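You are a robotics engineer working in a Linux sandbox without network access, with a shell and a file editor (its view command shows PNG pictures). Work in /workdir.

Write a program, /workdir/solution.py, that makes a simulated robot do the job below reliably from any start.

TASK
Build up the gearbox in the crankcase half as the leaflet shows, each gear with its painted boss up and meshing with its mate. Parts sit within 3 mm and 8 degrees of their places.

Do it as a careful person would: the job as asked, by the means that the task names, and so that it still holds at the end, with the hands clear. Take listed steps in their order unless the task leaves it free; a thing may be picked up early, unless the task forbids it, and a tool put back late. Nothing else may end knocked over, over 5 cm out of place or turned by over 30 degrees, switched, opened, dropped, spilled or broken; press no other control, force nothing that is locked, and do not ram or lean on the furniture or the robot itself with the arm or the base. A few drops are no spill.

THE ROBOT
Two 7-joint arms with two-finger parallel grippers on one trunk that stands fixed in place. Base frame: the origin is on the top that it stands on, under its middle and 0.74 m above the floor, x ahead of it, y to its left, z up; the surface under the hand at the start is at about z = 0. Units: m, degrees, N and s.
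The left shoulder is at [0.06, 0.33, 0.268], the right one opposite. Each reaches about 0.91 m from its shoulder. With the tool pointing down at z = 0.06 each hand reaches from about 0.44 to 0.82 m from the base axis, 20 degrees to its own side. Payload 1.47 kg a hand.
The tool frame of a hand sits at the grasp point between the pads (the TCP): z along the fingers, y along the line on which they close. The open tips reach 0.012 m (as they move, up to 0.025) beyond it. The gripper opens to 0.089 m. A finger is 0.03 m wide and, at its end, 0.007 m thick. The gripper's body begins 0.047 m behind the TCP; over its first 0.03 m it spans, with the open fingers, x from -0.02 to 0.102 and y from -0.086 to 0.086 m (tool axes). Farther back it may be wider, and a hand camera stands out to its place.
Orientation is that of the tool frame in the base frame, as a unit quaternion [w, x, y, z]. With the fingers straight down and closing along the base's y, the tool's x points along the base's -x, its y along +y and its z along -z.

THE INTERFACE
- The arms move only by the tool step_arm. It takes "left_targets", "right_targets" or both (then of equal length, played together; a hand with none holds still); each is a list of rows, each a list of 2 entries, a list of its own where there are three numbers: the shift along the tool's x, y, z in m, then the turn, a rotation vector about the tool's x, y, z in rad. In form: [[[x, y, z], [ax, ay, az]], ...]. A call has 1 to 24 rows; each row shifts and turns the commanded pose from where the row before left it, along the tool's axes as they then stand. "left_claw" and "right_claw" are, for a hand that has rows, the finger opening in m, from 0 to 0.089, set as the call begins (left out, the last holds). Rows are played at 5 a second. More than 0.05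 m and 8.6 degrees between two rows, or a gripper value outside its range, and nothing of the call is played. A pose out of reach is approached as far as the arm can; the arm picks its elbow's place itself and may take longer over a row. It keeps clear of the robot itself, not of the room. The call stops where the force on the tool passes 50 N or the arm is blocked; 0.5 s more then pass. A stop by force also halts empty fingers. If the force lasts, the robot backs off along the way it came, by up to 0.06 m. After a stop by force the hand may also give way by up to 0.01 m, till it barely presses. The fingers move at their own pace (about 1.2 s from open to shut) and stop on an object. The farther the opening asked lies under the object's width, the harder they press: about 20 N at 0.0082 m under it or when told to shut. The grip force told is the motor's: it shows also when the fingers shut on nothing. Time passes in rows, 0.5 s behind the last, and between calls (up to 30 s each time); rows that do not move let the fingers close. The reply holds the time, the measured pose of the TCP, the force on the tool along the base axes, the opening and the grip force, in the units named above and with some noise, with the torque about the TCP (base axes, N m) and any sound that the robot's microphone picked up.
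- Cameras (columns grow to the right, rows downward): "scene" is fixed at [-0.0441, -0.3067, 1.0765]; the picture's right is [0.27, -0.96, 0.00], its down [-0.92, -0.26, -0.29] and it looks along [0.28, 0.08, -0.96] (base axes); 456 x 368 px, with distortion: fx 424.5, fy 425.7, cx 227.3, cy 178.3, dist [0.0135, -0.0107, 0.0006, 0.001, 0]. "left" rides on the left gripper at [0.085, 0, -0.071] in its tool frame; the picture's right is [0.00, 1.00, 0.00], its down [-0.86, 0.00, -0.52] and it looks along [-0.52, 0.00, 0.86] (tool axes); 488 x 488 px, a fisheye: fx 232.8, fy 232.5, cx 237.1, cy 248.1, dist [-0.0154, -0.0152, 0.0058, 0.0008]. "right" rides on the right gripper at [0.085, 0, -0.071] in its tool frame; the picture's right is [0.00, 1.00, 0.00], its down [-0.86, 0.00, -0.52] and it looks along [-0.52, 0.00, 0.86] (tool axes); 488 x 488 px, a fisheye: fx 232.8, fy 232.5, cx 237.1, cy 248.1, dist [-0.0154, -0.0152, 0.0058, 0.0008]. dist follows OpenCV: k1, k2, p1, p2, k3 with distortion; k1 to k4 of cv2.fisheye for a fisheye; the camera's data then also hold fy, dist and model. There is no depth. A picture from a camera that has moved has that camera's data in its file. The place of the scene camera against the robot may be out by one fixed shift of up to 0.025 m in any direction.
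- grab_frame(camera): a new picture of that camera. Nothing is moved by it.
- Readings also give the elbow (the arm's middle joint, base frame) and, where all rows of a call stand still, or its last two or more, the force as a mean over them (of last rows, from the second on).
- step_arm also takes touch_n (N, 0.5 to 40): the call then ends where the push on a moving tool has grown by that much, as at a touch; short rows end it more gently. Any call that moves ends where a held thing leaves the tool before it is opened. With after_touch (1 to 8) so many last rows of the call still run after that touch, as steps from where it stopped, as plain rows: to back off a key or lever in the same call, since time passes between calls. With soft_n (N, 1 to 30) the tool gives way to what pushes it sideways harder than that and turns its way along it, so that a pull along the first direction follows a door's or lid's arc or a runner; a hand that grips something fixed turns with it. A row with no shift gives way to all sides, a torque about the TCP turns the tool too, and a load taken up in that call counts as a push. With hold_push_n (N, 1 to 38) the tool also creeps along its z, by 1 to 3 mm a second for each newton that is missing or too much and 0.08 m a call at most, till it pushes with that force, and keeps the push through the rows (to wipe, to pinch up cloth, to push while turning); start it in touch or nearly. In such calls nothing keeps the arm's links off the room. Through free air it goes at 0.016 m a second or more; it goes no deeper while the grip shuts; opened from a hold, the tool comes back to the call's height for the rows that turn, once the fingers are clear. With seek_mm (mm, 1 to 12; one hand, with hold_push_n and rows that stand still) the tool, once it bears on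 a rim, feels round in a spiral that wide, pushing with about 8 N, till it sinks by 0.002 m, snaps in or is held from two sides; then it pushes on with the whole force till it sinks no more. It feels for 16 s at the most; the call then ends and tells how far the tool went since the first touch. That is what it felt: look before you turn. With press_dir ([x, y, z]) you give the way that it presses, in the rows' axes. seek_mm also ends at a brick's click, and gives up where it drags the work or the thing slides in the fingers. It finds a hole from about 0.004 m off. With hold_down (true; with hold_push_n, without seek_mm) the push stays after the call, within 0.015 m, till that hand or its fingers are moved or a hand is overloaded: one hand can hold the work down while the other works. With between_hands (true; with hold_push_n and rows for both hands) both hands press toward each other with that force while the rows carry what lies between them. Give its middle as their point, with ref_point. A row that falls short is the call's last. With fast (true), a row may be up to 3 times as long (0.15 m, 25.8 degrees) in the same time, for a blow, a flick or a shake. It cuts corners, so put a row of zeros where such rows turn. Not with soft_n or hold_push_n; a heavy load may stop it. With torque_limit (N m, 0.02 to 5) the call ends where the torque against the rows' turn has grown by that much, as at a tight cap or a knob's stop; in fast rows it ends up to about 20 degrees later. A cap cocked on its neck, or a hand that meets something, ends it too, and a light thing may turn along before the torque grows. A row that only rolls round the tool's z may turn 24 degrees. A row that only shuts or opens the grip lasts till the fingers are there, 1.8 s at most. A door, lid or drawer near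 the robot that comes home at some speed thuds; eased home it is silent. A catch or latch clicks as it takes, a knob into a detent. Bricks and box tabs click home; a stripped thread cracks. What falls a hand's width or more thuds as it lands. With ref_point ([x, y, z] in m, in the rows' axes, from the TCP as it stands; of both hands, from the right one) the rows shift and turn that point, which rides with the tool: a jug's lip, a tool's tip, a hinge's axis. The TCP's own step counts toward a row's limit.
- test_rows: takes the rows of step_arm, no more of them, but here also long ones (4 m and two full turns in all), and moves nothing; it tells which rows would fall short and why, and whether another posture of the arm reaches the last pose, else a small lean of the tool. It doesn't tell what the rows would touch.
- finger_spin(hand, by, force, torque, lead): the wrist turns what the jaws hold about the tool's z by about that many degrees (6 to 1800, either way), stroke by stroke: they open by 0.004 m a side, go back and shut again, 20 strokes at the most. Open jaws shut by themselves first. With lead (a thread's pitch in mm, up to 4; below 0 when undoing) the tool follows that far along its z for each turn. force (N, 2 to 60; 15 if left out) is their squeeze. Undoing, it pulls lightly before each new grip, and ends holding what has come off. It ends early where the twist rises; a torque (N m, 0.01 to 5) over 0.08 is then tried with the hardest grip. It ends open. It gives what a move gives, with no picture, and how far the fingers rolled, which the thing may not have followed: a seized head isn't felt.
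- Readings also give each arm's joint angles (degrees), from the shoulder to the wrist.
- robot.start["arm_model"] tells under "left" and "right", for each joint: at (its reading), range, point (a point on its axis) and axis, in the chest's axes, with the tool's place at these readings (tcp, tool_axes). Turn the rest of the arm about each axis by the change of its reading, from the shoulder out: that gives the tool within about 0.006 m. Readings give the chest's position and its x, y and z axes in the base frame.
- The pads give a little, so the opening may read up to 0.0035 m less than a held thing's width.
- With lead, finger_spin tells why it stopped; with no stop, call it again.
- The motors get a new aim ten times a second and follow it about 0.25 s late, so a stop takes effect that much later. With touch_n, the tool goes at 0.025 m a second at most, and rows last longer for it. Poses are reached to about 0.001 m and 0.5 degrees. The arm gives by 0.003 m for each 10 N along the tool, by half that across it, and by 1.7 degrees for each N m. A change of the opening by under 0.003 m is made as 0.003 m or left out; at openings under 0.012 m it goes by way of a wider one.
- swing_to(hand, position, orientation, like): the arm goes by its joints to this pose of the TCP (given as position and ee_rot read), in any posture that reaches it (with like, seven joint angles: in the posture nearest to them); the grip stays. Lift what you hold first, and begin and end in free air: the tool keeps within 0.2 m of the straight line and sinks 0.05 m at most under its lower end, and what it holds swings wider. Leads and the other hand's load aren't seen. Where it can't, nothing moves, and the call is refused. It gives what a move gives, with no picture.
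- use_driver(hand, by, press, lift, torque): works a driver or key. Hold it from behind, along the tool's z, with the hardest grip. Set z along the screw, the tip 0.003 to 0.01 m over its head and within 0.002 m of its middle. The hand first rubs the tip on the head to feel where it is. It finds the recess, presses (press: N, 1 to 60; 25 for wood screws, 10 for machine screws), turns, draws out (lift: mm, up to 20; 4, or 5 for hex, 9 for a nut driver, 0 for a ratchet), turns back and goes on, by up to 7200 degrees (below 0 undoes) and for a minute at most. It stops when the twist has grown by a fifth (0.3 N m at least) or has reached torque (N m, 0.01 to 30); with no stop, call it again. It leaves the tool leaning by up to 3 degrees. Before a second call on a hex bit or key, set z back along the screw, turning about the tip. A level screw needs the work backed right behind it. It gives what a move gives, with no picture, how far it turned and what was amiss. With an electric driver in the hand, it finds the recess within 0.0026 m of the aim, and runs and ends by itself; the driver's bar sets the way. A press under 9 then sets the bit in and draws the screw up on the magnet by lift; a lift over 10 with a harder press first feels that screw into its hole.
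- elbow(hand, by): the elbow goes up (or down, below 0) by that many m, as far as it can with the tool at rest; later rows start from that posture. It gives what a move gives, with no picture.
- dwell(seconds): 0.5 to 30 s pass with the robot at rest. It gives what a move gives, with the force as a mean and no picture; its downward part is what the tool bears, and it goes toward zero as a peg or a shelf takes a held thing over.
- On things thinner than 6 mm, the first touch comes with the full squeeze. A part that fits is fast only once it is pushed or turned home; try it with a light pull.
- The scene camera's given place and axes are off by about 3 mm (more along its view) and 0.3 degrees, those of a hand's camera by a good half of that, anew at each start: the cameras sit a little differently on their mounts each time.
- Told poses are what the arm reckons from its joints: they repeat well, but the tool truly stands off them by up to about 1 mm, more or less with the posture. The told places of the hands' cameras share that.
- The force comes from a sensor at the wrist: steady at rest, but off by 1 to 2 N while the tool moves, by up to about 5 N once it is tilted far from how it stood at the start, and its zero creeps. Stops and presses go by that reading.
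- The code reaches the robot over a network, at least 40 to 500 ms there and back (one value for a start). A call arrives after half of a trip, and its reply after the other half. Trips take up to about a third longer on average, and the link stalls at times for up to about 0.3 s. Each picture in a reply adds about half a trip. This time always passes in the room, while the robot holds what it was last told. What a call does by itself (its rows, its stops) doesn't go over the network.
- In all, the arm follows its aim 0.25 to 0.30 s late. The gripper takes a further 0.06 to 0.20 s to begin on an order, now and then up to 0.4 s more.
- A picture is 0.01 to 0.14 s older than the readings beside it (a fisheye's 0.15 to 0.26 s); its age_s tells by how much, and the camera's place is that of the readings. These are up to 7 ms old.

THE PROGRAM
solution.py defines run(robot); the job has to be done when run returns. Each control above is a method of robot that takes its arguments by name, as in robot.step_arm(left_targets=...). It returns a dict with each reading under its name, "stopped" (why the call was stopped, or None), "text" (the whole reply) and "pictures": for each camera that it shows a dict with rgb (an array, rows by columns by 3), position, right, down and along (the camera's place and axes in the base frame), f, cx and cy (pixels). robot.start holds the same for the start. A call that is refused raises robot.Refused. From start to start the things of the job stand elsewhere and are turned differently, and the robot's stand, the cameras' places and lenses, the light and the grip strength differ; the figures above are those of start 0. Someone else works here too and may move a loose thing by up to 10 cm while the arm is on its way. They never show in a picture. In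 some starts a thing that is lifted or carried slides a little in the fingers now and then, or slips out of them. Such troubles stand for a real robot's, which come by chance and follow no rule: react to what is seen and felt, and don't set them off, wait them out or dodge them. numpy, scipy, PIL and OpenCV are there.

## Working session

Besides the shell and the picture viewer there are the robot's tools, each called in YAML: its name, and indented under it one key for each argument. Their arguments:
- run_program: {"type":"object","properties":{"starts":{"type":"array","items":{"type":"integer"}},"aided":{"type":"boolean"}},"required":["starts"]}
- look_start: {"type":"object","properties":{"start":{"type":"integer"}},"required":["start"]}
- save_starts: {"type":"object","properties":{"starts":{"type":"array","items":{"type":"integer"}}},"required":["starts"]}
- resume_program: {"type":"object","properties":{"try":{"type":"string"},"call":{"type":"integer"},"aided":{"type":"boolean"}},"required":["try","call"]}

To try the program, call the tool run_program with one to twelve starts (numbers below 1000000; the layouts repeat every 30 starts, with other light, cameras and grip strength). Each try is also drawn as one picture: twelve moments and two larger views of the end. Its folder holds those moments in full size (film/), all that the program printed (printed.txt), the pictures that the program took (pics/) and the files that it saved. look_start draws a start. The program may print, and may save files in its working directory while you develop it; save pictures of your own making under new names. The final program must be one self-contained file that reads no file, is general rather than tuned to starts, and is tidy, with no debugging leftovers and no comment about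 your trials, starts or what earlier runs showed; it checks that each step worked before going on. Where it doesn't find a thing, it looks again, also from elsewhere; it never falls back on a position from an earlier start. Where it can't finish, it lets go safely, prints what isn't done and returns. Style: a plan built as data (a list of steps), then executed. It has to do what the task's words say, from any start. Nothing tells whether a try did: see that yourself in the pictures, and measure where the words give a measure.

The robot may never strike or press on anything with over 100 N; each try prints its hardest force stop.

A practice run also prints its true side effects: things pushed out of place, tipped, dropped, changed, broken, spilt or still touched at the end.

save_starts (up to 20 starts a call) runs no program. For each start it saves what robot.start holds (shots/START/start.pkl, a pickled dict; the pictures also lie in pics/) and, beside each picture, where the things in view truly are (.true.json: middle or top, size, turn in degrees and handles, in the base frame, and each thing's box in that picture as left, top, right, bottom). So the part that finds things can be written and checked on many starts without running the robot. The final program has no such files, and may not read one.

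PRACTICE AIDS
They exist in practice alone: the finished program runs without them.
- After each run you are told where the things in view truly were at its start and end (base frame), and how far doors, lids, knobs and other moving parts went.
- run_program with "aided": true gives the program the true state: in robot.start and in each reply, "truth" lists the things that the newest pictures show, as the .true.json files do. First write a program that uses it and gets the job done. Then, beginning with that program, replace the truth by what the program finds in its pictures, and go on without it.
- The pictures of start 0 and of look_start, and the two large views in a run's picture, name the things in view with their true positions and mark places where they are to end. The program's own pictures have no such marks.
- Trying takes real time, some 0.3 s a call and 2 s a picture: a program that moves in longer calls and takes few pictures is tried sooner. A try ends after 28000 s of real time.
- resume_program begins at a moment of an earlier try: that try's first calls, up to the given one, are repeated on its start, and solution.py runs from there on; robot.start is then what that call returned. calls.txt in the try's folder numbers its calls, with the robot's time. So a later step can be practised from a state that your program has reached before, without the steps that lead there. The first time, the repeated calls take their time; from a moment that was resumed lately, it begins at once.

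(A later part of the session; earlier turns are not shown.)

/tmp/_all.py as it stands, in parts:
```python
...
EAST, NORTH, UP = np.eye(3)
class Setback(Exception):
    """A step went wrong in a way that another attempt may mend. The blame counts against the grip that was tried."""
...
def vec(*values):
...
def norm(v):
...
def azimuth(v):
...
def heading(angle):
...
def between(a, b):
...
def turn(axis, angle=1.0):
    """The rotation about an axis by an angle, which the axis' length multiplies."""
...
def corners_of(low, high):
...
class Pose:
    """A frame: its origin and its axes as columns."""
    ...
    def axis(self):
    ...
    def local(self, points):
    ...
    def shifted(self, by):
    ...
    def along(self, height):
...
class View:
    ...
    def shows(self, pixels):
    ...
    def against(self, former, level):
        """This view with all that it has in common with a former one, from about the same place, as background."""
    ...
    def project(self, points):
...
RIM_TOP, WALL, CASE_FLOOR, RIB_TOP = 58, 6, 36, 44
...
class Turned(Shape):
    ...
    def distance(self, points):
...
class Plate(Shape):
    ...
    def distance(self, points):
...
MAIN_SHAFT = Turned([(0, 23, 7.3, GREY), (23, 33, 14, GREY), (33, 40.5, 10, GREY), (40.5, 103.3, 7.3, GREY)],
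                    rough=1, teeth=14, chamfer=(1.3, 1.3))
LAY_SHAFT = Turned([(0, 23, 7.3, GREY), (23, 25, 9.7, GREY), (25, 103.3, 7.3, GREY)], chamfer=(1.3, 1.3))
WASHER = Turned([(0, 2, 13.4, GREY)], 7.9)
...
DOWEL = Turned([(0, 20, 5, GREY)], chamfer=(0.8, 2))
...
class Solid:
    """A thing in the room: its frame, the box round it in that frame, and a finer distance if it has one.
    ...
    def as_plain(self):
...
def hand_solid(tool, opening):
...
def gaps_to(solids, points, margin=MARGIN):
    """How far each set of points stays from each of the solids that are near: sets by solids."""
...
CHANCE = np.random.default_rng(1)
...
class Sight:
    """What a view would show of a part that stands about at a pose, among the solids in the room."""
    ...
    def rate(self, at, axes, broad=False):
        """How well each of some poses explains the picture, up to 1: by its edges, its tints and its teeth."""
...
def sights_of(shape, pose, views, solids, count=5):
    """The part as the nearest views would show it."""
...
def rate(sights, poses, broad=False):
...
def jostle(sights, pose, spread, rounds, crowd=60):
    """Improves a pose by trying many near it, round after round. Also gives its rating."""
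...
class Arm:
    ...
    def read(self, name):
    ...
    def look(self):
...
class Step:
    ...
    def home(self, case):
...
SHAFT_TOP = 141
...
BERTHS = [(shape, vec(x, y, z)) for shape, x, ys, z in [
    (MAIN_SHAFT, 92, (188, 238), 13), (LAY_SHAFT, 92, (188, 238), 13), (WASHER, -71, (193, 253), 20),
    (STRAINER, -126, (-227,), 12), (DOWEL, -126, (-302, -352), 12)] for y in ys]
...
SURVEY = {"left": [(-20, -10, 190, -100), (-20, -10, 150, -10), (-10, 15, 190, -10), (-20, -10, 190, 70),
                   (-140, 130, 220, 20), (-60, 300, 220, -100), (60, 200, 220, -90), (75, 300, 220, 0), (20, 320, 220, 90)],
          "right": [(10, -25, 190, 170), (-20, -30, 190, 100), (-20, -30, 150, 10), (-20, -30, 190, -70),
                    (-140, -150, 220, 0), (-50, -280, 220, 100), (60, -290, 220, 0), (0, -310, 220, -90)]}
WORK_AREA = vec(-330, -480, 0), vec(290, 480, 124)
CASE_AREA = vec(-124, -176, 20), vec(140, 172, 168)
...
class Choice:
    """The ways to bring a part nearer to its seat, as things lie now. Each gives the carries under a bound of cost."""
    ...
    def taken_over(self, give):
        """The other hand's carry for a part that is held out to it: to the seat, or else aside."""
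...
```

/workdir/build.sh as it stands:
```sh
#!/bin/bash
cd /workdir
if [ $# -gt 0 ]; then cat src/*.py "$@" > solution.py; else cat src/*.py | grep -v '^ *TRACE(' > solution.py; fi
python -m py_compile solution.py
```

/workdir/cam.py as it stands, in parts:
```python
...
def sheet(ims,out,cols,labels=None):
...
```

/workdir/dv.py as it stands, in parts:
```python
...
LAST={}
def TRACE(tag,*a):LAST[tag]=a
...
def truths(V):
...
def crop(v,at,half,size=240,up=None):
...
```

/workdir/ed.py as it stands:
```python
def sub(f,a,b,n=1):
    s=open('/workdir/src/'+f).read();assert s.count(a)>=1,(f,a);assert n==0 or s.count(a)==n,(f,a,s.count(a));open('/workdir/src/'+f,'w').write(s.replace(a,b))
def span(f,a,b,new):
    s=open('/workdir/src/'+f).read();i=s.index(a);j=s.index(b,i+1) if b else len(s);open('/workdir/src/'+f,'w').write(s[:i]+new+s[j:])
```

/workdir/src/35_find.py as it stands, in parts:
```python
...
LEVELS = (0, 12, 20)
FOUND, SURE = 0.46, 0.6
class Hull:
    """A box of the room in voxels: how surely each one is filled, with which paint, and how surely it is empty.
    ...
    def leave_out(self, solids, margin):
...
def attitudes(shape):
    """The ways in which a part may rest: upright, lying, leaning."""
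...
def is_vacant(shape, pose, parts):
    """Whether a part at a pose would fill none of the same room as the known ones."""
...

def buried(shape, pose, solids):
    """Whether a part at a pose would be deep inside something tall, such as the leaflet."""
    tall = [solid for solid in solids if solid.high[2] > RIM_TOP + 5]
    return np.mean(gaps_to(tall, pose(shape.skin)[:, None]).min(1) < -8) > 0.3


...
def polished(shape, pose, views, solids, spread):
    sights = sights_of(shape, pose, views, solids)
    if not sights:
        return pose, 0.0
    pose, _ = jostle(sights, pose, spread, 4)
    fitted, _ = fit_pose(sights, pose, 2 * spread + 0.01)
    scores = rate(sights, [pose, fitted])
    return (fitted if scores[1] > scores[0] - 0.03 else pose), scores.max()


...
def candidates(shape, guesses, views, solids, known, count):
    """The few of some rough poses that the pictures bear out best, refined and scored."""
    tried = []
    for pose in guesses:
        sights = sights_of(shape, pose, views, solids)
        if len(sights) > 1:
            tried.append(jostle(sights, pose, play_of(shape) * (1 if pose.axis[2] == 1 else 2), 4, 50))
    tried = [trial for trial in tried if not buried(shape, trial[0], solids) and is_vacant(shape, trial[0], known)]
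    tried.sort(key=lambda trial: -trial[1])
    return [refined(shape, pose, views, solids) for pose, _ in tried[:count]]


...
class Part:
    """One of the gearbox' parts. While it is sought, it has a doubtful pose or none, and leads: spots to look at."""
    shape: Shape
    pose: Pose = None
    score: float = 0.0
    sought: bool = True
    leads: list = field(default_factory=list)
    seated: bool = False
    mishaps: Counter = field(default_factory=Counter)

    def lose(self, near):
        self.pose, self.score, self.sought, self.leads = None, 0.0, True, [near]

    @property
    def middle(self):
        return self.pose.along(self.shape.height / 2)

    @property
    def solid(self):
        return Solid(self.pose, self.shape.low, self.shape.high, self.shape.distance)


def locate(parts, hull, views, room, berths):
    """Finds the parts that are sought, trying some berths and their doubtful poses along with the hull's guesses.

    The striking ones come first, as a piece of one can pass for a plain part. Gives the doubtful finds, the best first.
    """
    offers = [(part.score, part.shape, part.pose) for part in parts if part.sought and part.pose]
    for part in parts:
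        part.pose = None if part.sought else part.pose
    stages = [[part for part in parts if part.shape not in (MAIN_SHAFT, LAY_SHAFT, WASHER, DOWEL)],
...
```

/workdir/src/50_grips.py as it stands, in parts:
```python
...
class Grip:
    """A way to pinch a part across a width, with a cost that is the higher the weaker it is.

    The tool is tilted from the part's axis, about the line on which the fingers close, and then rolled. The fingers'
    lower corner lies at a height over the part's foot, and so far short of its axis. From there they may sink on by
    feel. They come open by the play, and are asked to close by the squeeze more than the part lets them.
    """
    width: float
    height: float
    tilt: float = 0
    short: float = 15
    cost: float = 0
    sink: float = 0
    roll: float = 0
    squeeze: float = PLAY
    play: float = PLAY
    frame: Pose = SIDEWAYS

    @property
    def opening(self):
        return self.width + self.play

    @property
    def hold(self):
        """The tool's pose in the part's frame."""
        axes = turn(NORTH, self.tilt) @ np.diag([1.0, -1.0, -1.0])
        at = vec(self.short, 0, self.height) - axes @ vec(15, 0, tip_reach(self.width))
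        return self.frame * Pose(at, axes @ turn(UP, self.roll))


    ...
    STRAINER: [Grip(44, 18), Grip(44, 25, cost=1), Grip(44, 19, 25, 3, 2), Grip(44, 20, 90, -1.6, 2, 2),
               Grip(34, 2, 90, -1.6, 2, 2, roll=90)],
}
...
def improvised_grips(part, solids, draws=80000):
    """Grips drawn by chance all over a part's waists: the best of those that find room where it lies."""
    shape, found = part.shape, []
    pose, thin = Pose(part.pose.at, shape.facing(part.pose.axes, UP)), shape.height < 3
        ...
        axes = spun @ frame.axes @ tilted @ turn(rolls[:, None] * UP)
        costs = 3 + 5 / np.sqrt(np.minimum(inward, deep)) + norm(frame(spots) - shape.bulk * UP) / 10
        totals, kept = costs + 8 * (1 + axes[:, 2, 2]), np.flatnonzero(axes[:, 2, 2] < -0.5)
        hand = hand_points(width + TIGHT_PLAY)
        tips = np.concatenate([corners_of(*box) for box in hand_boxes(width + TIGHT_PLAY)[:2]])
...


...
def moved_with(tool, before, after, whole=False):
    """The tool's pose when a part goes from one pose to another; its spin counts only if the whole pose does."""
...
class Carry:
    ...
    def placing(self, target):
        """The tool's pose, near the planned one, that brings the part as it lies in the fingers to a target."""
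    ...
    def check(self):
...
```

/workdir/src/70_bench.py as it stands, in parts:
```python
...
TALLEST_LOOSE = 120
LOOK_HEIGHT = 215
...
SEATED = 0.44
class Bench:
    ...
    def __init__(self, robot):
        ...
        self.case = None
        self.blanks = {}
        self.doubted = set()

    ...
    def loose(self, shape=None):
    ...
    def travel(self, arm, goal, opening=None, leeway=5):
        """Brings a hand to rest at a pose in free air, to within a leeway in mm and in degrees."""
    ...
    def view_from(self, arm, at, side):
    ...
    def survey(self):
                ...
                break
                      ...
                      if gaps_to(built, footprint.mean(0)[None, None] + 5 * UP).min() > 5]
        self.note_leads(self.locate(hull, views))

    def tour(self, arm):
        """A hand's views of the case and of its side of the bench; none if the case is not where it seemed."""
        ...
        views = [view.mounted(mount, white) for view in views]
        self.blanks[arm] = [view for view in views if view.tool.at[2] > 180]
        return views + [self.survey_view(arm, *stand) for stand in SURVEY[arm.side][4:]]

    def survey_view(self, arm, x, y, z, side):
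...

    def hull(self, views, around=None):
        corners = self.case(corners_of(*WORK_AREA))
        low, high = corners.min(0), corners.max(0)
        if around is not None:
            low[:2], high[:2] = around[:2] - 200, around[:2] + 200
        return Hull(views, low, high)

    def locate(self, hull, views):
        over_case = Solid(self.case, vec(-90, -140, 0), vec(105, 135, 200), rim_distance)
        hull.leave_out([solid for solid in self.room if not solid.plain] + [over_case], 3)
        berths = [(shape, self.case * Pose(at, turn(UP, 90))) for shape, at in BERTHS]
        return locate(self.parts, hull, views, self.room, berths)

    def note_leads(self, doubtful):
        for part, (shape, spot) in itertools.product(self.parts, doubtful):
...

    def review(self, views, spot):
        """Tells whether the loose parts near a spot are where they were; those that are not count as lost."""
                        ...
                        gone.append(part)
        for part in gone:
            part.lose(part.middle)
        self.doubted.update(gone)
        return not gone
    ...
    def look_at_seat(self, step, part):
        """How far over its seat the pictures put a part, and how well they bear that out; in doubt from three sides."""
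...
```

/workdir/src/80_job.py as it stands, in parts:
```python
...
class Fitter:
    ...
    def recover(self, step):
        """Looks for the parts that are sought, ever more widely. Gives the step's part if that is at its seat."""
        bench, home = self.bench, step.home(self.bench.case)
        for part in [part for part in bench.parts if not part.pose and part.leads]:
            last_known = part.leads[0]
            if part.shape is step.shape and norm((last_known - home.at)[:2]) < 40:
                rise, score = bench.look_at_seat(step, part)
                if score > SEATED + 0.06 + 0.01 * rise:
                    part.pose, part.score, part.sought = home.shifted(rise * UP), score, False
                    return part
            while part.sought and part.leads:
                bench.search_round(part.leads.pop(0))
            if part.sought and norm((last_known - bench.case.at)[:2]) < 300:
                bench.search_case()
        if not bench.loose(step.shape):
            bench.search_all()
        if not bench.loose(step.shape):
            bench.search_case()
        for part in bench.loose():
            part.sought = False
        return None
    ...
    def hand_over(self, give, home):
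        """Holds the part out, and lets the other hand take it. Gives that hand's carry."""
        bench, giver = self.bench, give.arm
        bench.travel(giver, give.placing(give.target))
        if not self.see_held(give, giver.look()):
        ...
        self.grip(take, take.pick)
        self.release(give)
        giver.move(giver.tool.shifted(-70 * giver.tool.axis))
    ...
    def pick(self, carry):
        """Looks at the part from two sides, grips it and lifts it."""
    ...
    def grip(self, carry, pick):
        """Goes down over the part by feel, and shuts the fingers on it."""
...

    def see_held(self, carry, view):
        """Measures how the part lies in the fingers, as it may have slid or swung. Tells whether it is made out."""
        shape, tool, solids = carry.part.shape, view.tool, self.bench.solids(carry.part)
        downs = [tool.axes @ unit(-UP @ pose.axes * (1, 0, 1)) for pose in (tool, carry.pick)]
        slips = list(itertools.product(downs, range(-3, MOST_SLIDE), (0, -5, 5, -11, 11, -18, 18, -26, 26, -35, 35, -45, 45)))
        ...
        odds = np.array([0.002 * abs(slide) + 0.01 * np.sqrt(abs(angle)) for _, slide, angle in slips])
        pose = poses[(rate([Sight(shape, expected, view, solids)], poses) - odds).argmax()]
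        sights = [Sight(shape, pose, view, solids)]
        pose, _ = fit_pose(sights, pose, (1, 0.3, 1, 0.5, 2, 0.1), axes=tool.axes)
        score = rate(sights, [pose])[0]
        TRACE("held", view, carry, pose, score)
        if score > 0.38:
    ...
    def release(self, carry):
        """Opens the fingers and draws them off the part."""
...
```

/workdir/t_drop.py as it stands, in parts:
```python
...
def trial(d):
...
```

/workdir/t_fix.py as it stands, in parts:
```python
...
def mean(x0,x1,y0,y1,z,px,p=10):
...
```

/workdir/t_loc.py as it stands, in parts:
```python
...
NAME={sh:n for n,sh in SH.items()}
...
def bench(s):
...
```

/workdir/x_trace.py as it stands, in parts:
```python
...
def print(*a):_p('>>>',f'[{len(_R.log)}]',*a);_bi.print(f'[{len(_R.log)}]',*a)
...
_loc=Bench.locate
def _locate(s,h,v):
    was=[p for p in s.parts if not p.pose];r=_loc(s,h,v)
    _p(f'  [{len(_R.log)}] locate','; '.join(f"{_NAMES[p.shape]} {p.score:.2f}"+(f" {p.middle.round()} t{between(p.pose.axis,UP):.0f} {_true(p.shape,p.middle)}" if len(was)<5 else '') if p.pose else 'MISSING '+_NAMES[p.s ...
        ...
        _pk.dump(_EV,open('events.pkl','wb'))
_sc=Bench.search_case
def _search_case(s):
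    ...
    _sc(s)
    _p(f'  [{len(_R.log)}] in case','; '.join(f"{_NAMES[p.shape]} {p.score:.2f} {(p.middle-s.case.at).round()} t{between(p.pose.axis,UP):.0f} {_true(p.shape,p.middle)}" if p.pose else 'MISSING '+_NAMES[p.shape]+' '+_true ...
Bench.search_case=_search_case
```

```bash
cd /workdir && cat > _a.py <<'EOF'
from ed import *
# --- find
sub('35_find.py','''def buried(shape, pose, solids):
    """Whether a part at a pose would be deep inside something tall, such as the leaflet."""
    tall = [solid for solid in solids if solid.high[2] > RIM_TOP + 5]
    return np.mean(gaps_to(tall, pose(shape.skin)[:, None]).min(1) < -8) > 0.3
''','''def implausible(shape, pose, solids):
    """Whether a part at a pose would float, or be deep inside something tall such as the leaflet."""
    tall, skin = [solid for solid in solids if solid.high[2] > RIM_TOP + 5], pose(shape.skin)[:, None]
    return gaps_to(solids, skin).min() > 5 or np.mean(gaps_to(tall, skin).min(1) < -8) > 0.3
''')
sub('35_find.py','''    pose, _ = jostle(sights, pose, spread, 4)
    fitted, _ = fit_pose''','''    trials = [jostle(sights, pose, spread, 4)]
    if spread[3] and trials[0][1] > 0.4 and trials[0][0].axis[2] < 0.99:
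        trials += [jostle(sights, trials[0][0], spread * (1, 1, 1, wider, wider, wider), 7, 100) for wider in (1, 1.4, 1.8)]
    pose, _ = max(trials, key=lambda trial: trial[1])
    fitted, _ = fit_pose''')
sub('35_find.py','''        if len(sights) > 1:
''','''        if sum(sight.share > 0.3 for sight in sights) > 1:
''')
sub('35_find.py','''if not buried(shape, trial[0], solids)''','''if not implausible(shape, trial[0], solids)''')
span('35_find.py','''    """One of the gearbox' parts. While''','''    @property
    def middle''','''    """One of the gearbox' parts. While it is sought, it has a doubtful pose or none, and maybe a spot where it was lost."""
    shape: Shape
    pose: Pose = None
    score: float = 0.0
    sought: bool = True
    lost_at: np.ndarray = None
    seated: bool = False
    mishaps: Counter = field(default_factory=Counter)
    refuted: list = field(default_factory=list)

    def lose(self, near):
        self.pose, self.score, self.sought, self.lost_at = None, 0.0, True, near

    def refute(self):
        """Notes that the part is not where it seemed to be."""
        self.refuted.append(self.middle)
        self.lose(self.middle)

''')
span('35_find.py','def locate(parts, hull',None,'''def locate(parts, hulls, views, room, berths=(), caution=0.0):
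    """Finds the parts that are sought, trying some berths and their doubtful poses along with the hulls' guesses.

    The striking ones come first, as a piece of one can pass for a plain part. Caution holds a find back till more
    attitudes have been tried. Gives the doubtful finds, the best first.
    """
    offers = [(part.score, part.shape, part.pose) for part in parts if part.sought and part.pose]
    for part in parts:
        part.pose = None if part.sought else part.pose
    stages = [[part for part in parts if part.shape not in (MAIN_SHAFT, LAY_SHAFT, WASHER, DOWEL)],
              [part for part in parts if part.shape in (MAIN_SHAFT, LAY_SHAFT)],
              [part for part in parts if part.shape in (WASHER, DOWEL)]]
    passes = [(0, 5, 0.62 + caution), (1, 12, 0.6 + caution), (2, 16, 0.56), (0, 16, 0.54), (2, 80, FOUND), (0, 16, FOUND)]
    for stage, (way, tries, bar) in itertools.product(stages, passes):
        known = [part for part in parts if part.pose]
        missing = [part for part in stage if not part.pose]
        solids = room + [part.solid for part in known]
        for hull in hulls if missing else ():
            hull.leave_out([part.solid for part in known], 4)
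            for shape, count in Counter(part.shape for part in missing).items():
                guesses = hull.guesses(shape, attitudes(shape)[way], tries * count + 2)
                guesses += [pose for owner, pose in berths if owner is shape and not way]
                refuted = [spot for part in missing if part.shape is shape for spot in part.refuted]
                offers += [(score - 0.12 * sum(norm(pose.along(shape.height / 2) - spot) < 8 for spot in refuted), shape, pose)
                           for pose, score in candidates(shape, guesses, views, solids, known, count + way + 1)]
        offers.sort(key=lambda offer: -offer[0])
        for score, shape, pose in offers:
            takers = [part for part in missing if part.shape is shape and not part.pose]
            if takers and score > bar and is_vacant(shape, pose, parts):
                takers[0].pose, takers[0].score, takers[0].sought = pose, score, score < SURE
    TRACE("offers", offers)
    return [(shape, pose.along(shape.height / 2)) for _, shape, pose in offers if is_vacant(shape, pose, parts)]
''')
# --- bench
sub('70_bench.py','''        self.blanks = {}
''','''        self.firsts = {}
''')
sub('70_bench.py','''        self.note_leads(self.locate(hull, views))

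    def tour''','''        self.follow(self.locate(hull, views))

    def tour''')
sub('70_bench.py','''        self.blanks[arm] = [view for view in views if view.tool.at[2] > 180]
        return views + [self.survey_view(arm, *stand) for stand in SURVEY[arm.side][4:]]
''','''        views += [self.survey_view(arm, *stand) for stand in SURVEY[arm.side][4:]]
        self.firsts[arm] = [view for view in views if view.tool.at[2] > 180]
        return views
''')
sub('70_bench.py','''    def hull(self, views, around=None):
        corners = self.case(corners_of(*WORK_AREA))
        low, high = corners.min(0), corners.max(0)
        if around is not None:
            low[:2], high[:2] = around[:2] - 200, around[:2] + 200
        return Hull(views, low, high)

    def locate(self, hull, views):
        over_case = Solid(self.case, vec(-90, -140, 0), vec(105, 135, 200), rim_distance)
        hull.leave_out([solid for solid in self.room if not solid.plain] + [over_case], 3)
        berths = [(shape, self.case * Pose(at, turn(UP, 90))) for shape, at in BERTHS]
        return locate(self.parts, hull, views, self.room, berths)
''','''    def hull(self, views, area=WORK_AREA, levels=LEVELS):
        corners = self.case(corners_of(*area))
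        return Hull(views, corners.min(0), corners.max(0), levels)

    def locate(self, hull, views, caution=0.0):
        over_case = Solid(self.case, vec(-90, -140, 0), vec(105, 135, 200), rim_distance)
        hull.leave_out([solid for solid in self.room if not solid.plain] + [over_case], 3)
        berths = [(shape, self.case * Pose(at, turn(UP, 90))) for shape, at in BERTHS]
        return locate(self.parts, [hull], views, self.room, berths, caution)
''')
span('70_bench.py','    def note_leads','    def review','''    def follow(self, leads):
        """Looks from all round at a few spots where a part that is still missing may have been seen."""
        spots = []
        for shape, spot in leads:
            if (any(part.shape is shape and not part.pose for part in self.parts) and len(spots) < 4
                    and all(norm(spot - other) > 80 for other in spots)):
                spots.append(spot)
                self.search_round(spot)

    def search_round(self, spot):
        """Looks at a spot from all round for the parts that are sought."""
        arm = min(self.arms, key=lambda arm: abs(norm((spot - arm.shoulder)[:2]) - 400))
        sides = azimuth(spot - arm.shoulder) + vec(-130, -45, 45, 130) + CHANCE.uniform(-15, 15)
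        views = [self.view_from(arm, vec(*spot[:2], LOOK_HEIGHT) + 20 * heading(side), side) for side in sides]
        self.review(views, spot)
        x, y, _ = self.case.local(spot)
        self.locate(self.hull(views, (vec(x - 200, y - 200, 0), vec(x + 200, y + 200, TALLEST_LOOSE))), views, 0.2)

    def search_changes(self):
        """Looks for the parts that are sought where the case and the bench no longer look as they did at first."""
        views, changes, sought = [], [], [part for part in self.parts if part.sought]
        for arm, firsts in self.firsts.items():
            for first in firsts:
                self.travel(arm, first.tool, first.gap)
                views.append(arm.look())
                changes.append(views[-1].against(first, CASE_FLOOR))
        over_case = [view for view in changes if norm((view.tool.at - self.case.at)[:2]) < 80]
        hulls = [self.hull(over_case, CASE_AREA, range(CASE_FLOOR - 12, SHAFT_TOP, 6)),
                 self.hull(changes, levels=range(0, CASE_FLOOR + 1, 6))]
        locate(self.parts, hulls, changes, [solid.as_plain() for solid in self.room], caution=0.2)
        for part in sought:
            if part.pose and (sights := sights_of(part.shape, part.pose, views, self.solids(part))):
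                part.score, part.sought = min(part.score, rate(sights, [part.pose])[0]), False

    def search_all(self):
        """Looks all over the bench for the parts that are sought, from other places each time."""
        views = [self.survey_view(arm, *(stand + CHANCE.uniform(-1, 1, 4) * (40, 40, 0, 40) + (0, 0, 20, 0)))
                 for arm in self.arms for stand in SURVEY[arm.side][3:]]
        self.follow(self.locate(self.hull(views), views, 0.2))

''')
sub('70_bench.py','''        for part in gone:
            part.lose(part.middle)
''','''        for part in gone:
            part.refute()
''')
# --- job
span('80_job.py','''        bench, home = self.bench, step.home(self.bench.case)
        for part in [part for''','''        for part in bench.loose():
            part.sought''','''        bench, home = self.bench, step.home(self.bench.case)
        lost = [part for part in bench.parts if not part.pose and part.lost_at is not None]
        for part in lost:
            if part.shape is step.shape and norm((part.lost_at - home.at)[:2]) < 40:
                rise, score = bench.look_at_seat(step, part)
                if score > SEATED + 0.06 + 0.01 * rise:
                    part.pose, part.score, part.sought = home.shifted(rise * UP), score, False
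                    return part
        if lost or not bench.loose(step.shape):
            bench.search_changes()
        for part in lost:
            if not part.pose:
                bench.search_round(part.lost_at)
            part.lost_at = None
        if not bench.loose(step.shape):
            bench.search_all()
''')
sub('80_job.py','''            part.lose(part.middle)
            raise Setback("it is not where it was", 0.2)''','''            part.refute()
            raise Setback("it is not where it was", 0.2)''')
sub('80_job.py','''            part.lose(part.middle)
            raise Setback("the fingers did not close on it")''','''            part.refute()
            raise Setback("the fingers did not close on it")''')
# handover
span('80_job.py','''        bench, giver = self.bench, give.arm
        bench.travel(giver''','''        self.release(give)''','''        bench, giver, part = self.bench, give.arm, give.part
        bench.travel(giver, give.placing(give.target))
        views, part.pose = [giver.look()], give.pose
        for _ in range(3):
            if not self.see_held(give, *views):
                raise Setback("it cannot be made out in the fingers")
            if len(views) > 1 and between(give.pose.axis, part.pose.axis) < 7:
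                break
            part.pose = give.pose
            if not (take := Choice(bench, home).taken_over(give)):
                raise Setback("the other hand cannot take it over")
            bench.travel(take.arm, take.pick.shifted(-80 * take.pick.axis), take.grip.opening)
            views.append(take.arm.look())
            give.check()
        TRACE("carry", take, take.target is home)
        pick, part.pose = moved_with(take.pick, part.pose, give.pose, not part.shape.round), give.pose
        self.grip(take, pick)
''')
sub('80_job.py','''    def see_held(self, carry, view):
        """Measures how the part lies in the fingers, as it may have slid or swung. Tells whether it is made out."""
        shape, tool, solids = carry.part.shape, view.tool, self.bench.solids(carry.part)
''','''    def see_held(self, carry, *views):
        """Measures how the part lies in the fingers, as it may have slid or swung. Tells whether it is made out."""
        shape, tool = carry.part.shape, carry.arm.tool
        solids = self.bench.solids(carry.part)

        def sights_at(pose):
            return [Sight(shape, pose, view, solids + [hand_solid(tool, carry.arm.gap)] * (view is not views[0])) for view in views]

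''')
sub('80_job.py','''        pose = poses[(rate([Sight(shape, expected, view, solids)], poses) - odds).argmax()]
        sights = [Sight(shape, pose, view, solids)]
''','''        pose = poses[(rate(sights_at(expected), poses) - odds).argmax()]
        sights = sights_at(pose)
''')
sub('80_job.py','TRACE("held", view, carry, pose, score)','TRACE("held", views[0], carry, pose, score)')
# grips
sub('50_grips.py','''               Grip(34, 2, 90, -1.6, 2, 2, roll=90)],''','''               Grip(44, 5, 45, 19.6, 3, 2), Grip(34, 2, 90, -1.6, 2, 2, roll=90)],''')
sub('50_grips.py','''norm(frame(spots) - shape.bulk * UP) / 10
''','''norm(frame(spots) - shape.bulk * UP) / 10
        costs += 5 * (shape.teeth > 0 and frame.at[0] > 0)
''')
EOF
python _a.py && grep -n "leads\|blanks\|buried\|\.hull(" src/*.py x_*.py dv.py t_drop.py t_plan.py t_loc.py | grep -v x_phys
```

```text
src/70_bench.py:103:        hull = self.hull(views)
src/70_bench.py:138:    def follow(self, leads):
src/70_bench.py:141:        for shape, spot in leads:
src/70_bench.py:154:        self.locate(self.hull(views, (vec(x - 200, y - 200, 0), vec(x + 200, y + 200, TALLEST_LOOSE))), views, 0.2)
src/70_bench.py:165:        hulls = [self.hull(over_case, CASE_AREA, range(CASE_FLOOR - 12, SHAFT_TOP, 6)),
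src/70_bench.py:166:                 self.hull(changes, levels=range(0, CASE_FLOOR + 1, 6))]
src/70_bench.py:176:        self.follow(self.locate(self.hull(views), views, 0.2))
dv.py:119:        k=[x for x in evs(run) if x['tag']=='locate'][0]['k'];H=b.hull(run_views(run,0,k));built=[x for x in b.room if not x.plain]
t_loc.py:9:    b=Bench(Fake(s));V,c=survey(s);b.case=c;H=b.hull(V);b.room=b.body+fixed_solids(c);built=[x for x in b.room if not x.plain]
```

```bash
cd /workdir && python - <<'EOF'
s=open('x_trace.py').read()
s=s.replace("def _locate(s,h,v):","def _locate(s,h,v,*a):").replace("r=_loc(s,h,v)","r=_loc(s,h,v,*a)").replace("Bench.search_case","Bench.search_changes").replace("in case'","changes'")
open('x_trace.py','w').write(s)
EOF
cat t_loc.py; cat t_drop.py
```

```text
from dv import *
SH['dowel']=DOWEL
NAME={sh:n for n,sh in SH.items()}
class Fake:
    class Refused(Exception):pass
    def __init__(s,k):s.start=pickle.load(open(f'shots/{k}/start.pkl','rb'))
    def test_rows(s,**k):assert len(list(k.values())[0])<=24;return {}
def bench(s):
    b=Bench(Fake(s));V,c=survey(s);b.case=c;H=b.hull(V);b.room=b.body+fixed_solids(c);built=[x for x in b.room if not x.plain]
    b.room+=[large_thing(c,f) for f in H.footprints() if gaps_to(built,f.mean(0)[None,None]+5*UP).min()>5]
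    return b,V,H
def work(s):
    t0=time.time();b,V,H=bench(s);c=b.case;T=truths(V);P=b.parts
    b.locate(H,V);o=[];sc={};offers=LAST['offers'][0]
    for p in P:
        n=NAME[p.shape]
        if not p.pose:o.append(f'MISSING {n} '+str([round(float(x),2) for x,sh,_ in offers if sh is p.shape]));continue
        sc.setdefault(n,[]).append(p.score)
        tt=[t for t in T if t['name']==n];tilt=between(p.pose.axis,UP)
        if not tt:
            if 10<tilt<170 or min(abs(p.middle[2]-z) for z in(10,22))>2.5:o.append(f'{n} {(p.middle-c.at).round()} t{tilt:.0f} {p.score:.2f}')
            continue
        t=min(tt,key=lambda t:norm(1000*vec(*t['centre'])-p.middle));d=p.middle-1000*vec(*t['centre'])
        if p.shape.reversible:tilt=min(tilt,180-tilt)
        if norm(d)>2.5 or abs(tilt-t['tilt'])>7 or p.score<.58:o.append(f"{n} d{d.round(1)} t{tilt:.0f}/{t['tilt']} {p.score:.2f}")
    false=[(round(float(x),2),NAME[sh]) for x,sh,q in offers if is_vacant(sh,q,P)]
    return f'{s} {time.time()-t0:.0f}s '+'; '.join(o),sc,sorted(false)[::-1][:1],[(NAME[p.shape],p.pose and (p.pose.at,p.pose.axes)) for p in P]
if __name__=='__main__':
    from multiprocessing import Pool
    L=list(map(int,sys.argv[1:])) or range(30)
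    R=Pool(2).map(work,L,1)
    for r in R:print(r[0],'| false',r[2])
    print({n:np.percentile(sum((r[1].get(n,[]) for r in R),[]),[0,50]).round(2).tolist() for n in SH})
    if len(L)==30:pickle.dump([r[3] for r in R],open('loc.pkl','wb'))
"crude settling of dropped parts, offline"
from t_plan import *
def staged(s,i):
    b=laid(s);c=b.case
    for st in PLAN[:i]:
        q=b.loose(st.shape)[0];q.pose=st.home(c);q.seated=True
    return b,b.loose(PLAN[i].shape)[0]
def surface(sh):
    P=sh.edges.points if sh.round else sh.edges.points
    if sh.round:
        P=[]
        for lo,hi,r,_ in sh.sections:
            for z in np.linspace(lo,hi,2+int((hi-lo)/5)):P.append(arc(z*UP,r,pitch=3.5).points)
            for rr in np.arange(r-4,sh.bore,-4):P+=[arc(z*UP,rr,pitch=5).points for z in(lo,hi)]
        return np.concatenate(P)
    return np.concatenate([P[::2],sh.skin[:100]])
def settle(sh,solids,xy,rng):
    lo=np.r_[xy-110,-6];n=(111,111,100);G=lo+2*np.stack(np.meshgrid(*map(np.arange,n),indexing='ij'),-1).astype(np.float32)
    D=np.concatenate([gaps_to(solids,g.reshape(-1,1,3),4).min(1) for g in G]).reshape(n)
    S=surface(sh)-sh.bulk*UP
    def en(at,ax):
        Q=(at[:,None]+S@ax.transpose(0,2,1)-lo)/2
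        d=ndimage.map_coordinates(D,Q.reshape(-1,3).T,order=1,mode='nearest').reshape(len(at),-1)
        return at[:,2]+3*(np.minimum(d,0)**2).sum(1),d.min(1)
    ax=turn(rng.normal(size=3)*rng.choice([15,90]));Z=np.arange(190,0,-1.);A=np.c_[np.tile(xy,(len(Z),1)),Z]
    at=A[np.argmax(en(A,np.tile(ax,(len(Z),1,1)))[1]<0.2)]
    for sg in [1.2]*70+[.5]*40+[.15]*25:
        d=rng.normal(size=(40,6))*sg;d[0]=0
        T=at+d[:,:3];R=turn(d[:,3:]*57/max(sh.radius,sh.height/2))@ax
        k=(en(T,R)[0]+.05*norm(d)).argmin();at,ax=T[k],R[k]
    return Pose(at-sh.bulk*ax[:,2],ax)
def make(n):
    rng=np.random.default_rng(n);s=int(rng.integers(30));i=n%18;b,p=staged(s,i)
    while True:
        xy=rng.uniform((-100,-150),(110,150))
        if outline_distance(np.r_[xy,0][None],RIM)[0]<0:break
    q=settle(p.shape,b.solids(p),b.case.at[:2]+xy,rng);return n,s,i,q.at,q.axes
def trial(d):
    n,s,i,at,ax=d;b,p=staged(s,i);p.pose=Pose(at,ax);F=Fitter(b);st=PLAN[i];home=st.handed_in(b.case);t=time.time()
    for o in b.loose(p.shape):
        if o is not p:o.seated=True
    o=f"{n} {NM[p.shape]} {(p.middle-b.case.at).round()} t{between(p.pose.axis,UP):.0f} "
    try:cy=F.choose(p.shape,home)
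    except Setback:return o+f'FAIL {time.time()-t:.0f}s'
    g=cy.grip;kind='seat' if cy.target is home else 'relay' if cy.target.at[2]>190 else 'OTHER' if cy.part is not p else f'aside t{between(cy.target.axis,UP):.0f}'
    return o+f"{kind} {cy.cost:.0f} {'IMP' if g.cost%.5 else ''} w{g.width:.0f} lean {between(cy.pick.axis,-UP):.0f} {time.time()-t:.0f}s"
if __name__=='__main__':
    from multiprocessing import Pool
    if sys.argv[1]=='make':pickle.dump(Pool(2).map(make,range(144),1),open('drops.pkl','wb'))
    else:
        D=pickle.load(open('drops.pkl','rb'));D=[D[int(k)] for k in sys.argv[2:]] or D
        for r in Pool(2).imap(trial,D,1):print(r,flush=True)
```

```bash
cd /workdir && export OMP_NUM_THREADS=1 OPENBLAS_NUM_THREADS=1 && ./build.sh x_trace.py && timeout 570 python t_loc.py 2>&1 | cut -c1-260
```

```text
0 19s  | false [(0.48, 'dowel')]
1 15s  | false [(0.42, 'dowel')]
2 22s kick start spindle d[-0.7  0.3 -0. ] t90/90 0.56 | false []
3 12s  | false []
4 16s  | false [(0.51, 'dowel')]
5 13s  | false []
6 22s  | false []
7 19s dowel [-192. -173.    5.] t90 0.63 | false [(0.45, 'dowel')]
8 12s  | false [(0.29, 'red marked main gear')]
9 53s kick start spindle d[-0.1 -0.2 -0.5] t75/74 0.48 | false [(0.51, 'dowel')]
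10 13s  | false []
11 13s  | false []
12 17s kick start spindle d[ 1.1 -0.6  2.2] t0/0 0.63 | false [(0.53, 'dowel')]
13 14s  | false [(0.51, 'dowel')]
14 30s white marked lay gear d[-3.  -1.3  0.1] t0/0 0.75; dowel [-193. -160.   13.] t26 0.59; oil strainer d[-3.1  1.   0. ] t0/0 0.71 | false [(0.44, 'dowel')]
15 13s  | false []
16 16s  | false [(0.29, 'kick start spindle')]
17 22s  | false []
18 22s  | false []
19 20s yellow marked main gear d[-1.3  0.1 -0.2] t34/36 0.56 | false []
20 24s  | false [(0.38, 'dowel')]
21 42s MISSING main shaft [0.52, 0.52, 0.45, 0.45, 0.45, 0.44, 0.44, 0.4, 0.38, 0.37, 0.3, 0.28, 0.27, 0.26, 0.26, 0.25, 0.25]; red marked main gear d[ 1.1 -0.4 -0.7] t18/25 0.57 | false [(0.45, 'main shaft')]
22 19s dowel [ 140. -334.    5.] t90 0.65 | false []
23 18s  | false []
24 16s  | false []
25 14s  | false []
26 16s  | false []
27 13s  | false []
28 23s  | false []
29 33s kick start spindle d[-1.1  0.3 -0. ] t90/89 0.54 | false []
{'shaft bearing': [0.63, 0.73], 'main shaft': [0.63, 0.69], 'lay shaft': [0.66, 0.73], 'thrust washer': [0.73, 0.79], 'shift drum': [0.69, 0.76], 'kick start spindle': [0.48, 0.64], 'oil strainer': [0.71, 0.78], 'white marked lay gear': [0.75, 0.85], 'red mark
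```

```bash
cd /workdir && export OMP_NUM_THREADS=1 OPENBLAS_NUM_THREADS=1 && cat > _a.py <<'EOF'
from t_loc import *
b,V,H=bench(21);b.locate(H,V);T=truths(V)
t=[t for t in T if t['name']=='main shaft'][0];print(t['centre'],t['tilt'])
for sc,sh,q in LAST['offers'][0]:
    if sh is MAIN_SHAFT and sc>.42:
        print(round(sc,2),q.along(sh.height/2),round(between(q.axis,UP)),[(NAME[o.shape],np.mean(o.shape.distance(o.pose.local(q(sh.skin))) < 0.5).round(2),np.mean(sh.distance(q.local(o.pose(o.shape.skin))) < 0.5).round(2)) for o in b.parts if o.pose and norm(o.middle-q.along(50))<70])
print([(NAME[p.shape],round(p.score,2),p.middle.round()) for p in b.parts if p.pose and norm(p.middle-1000*vec(*t['centre']))<80])
c=1000*vec(*t['centre']);vs=sorted([v for v in V if v.shows(v.project(c))],key=lambda v:norm(v.pose.at-c))[:4]
sheet([np.clip(crop(v,c,70,300)[0]*1.3,0,255).astype(np.uint8) for v in vs],'a',4)
EOF
python _a.py
```

```text
[0.528, 0.124, 0.05] 49
0.52 [461.54 184.25  63.65] 0 [('lay shaft', np.float64(0.85), np.float64(1.0))]
0.51 [461.55 184.25  63.65] 0 [('lay shaft', np.float64(0.85), np.float64(1.0))]
0.45 [528.93 123.54  51.07] 49 []
0.45 [529.36 123.96  50.11] 50 []
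0.44 [529.4  123.92  50.25] 50 []
[]
```

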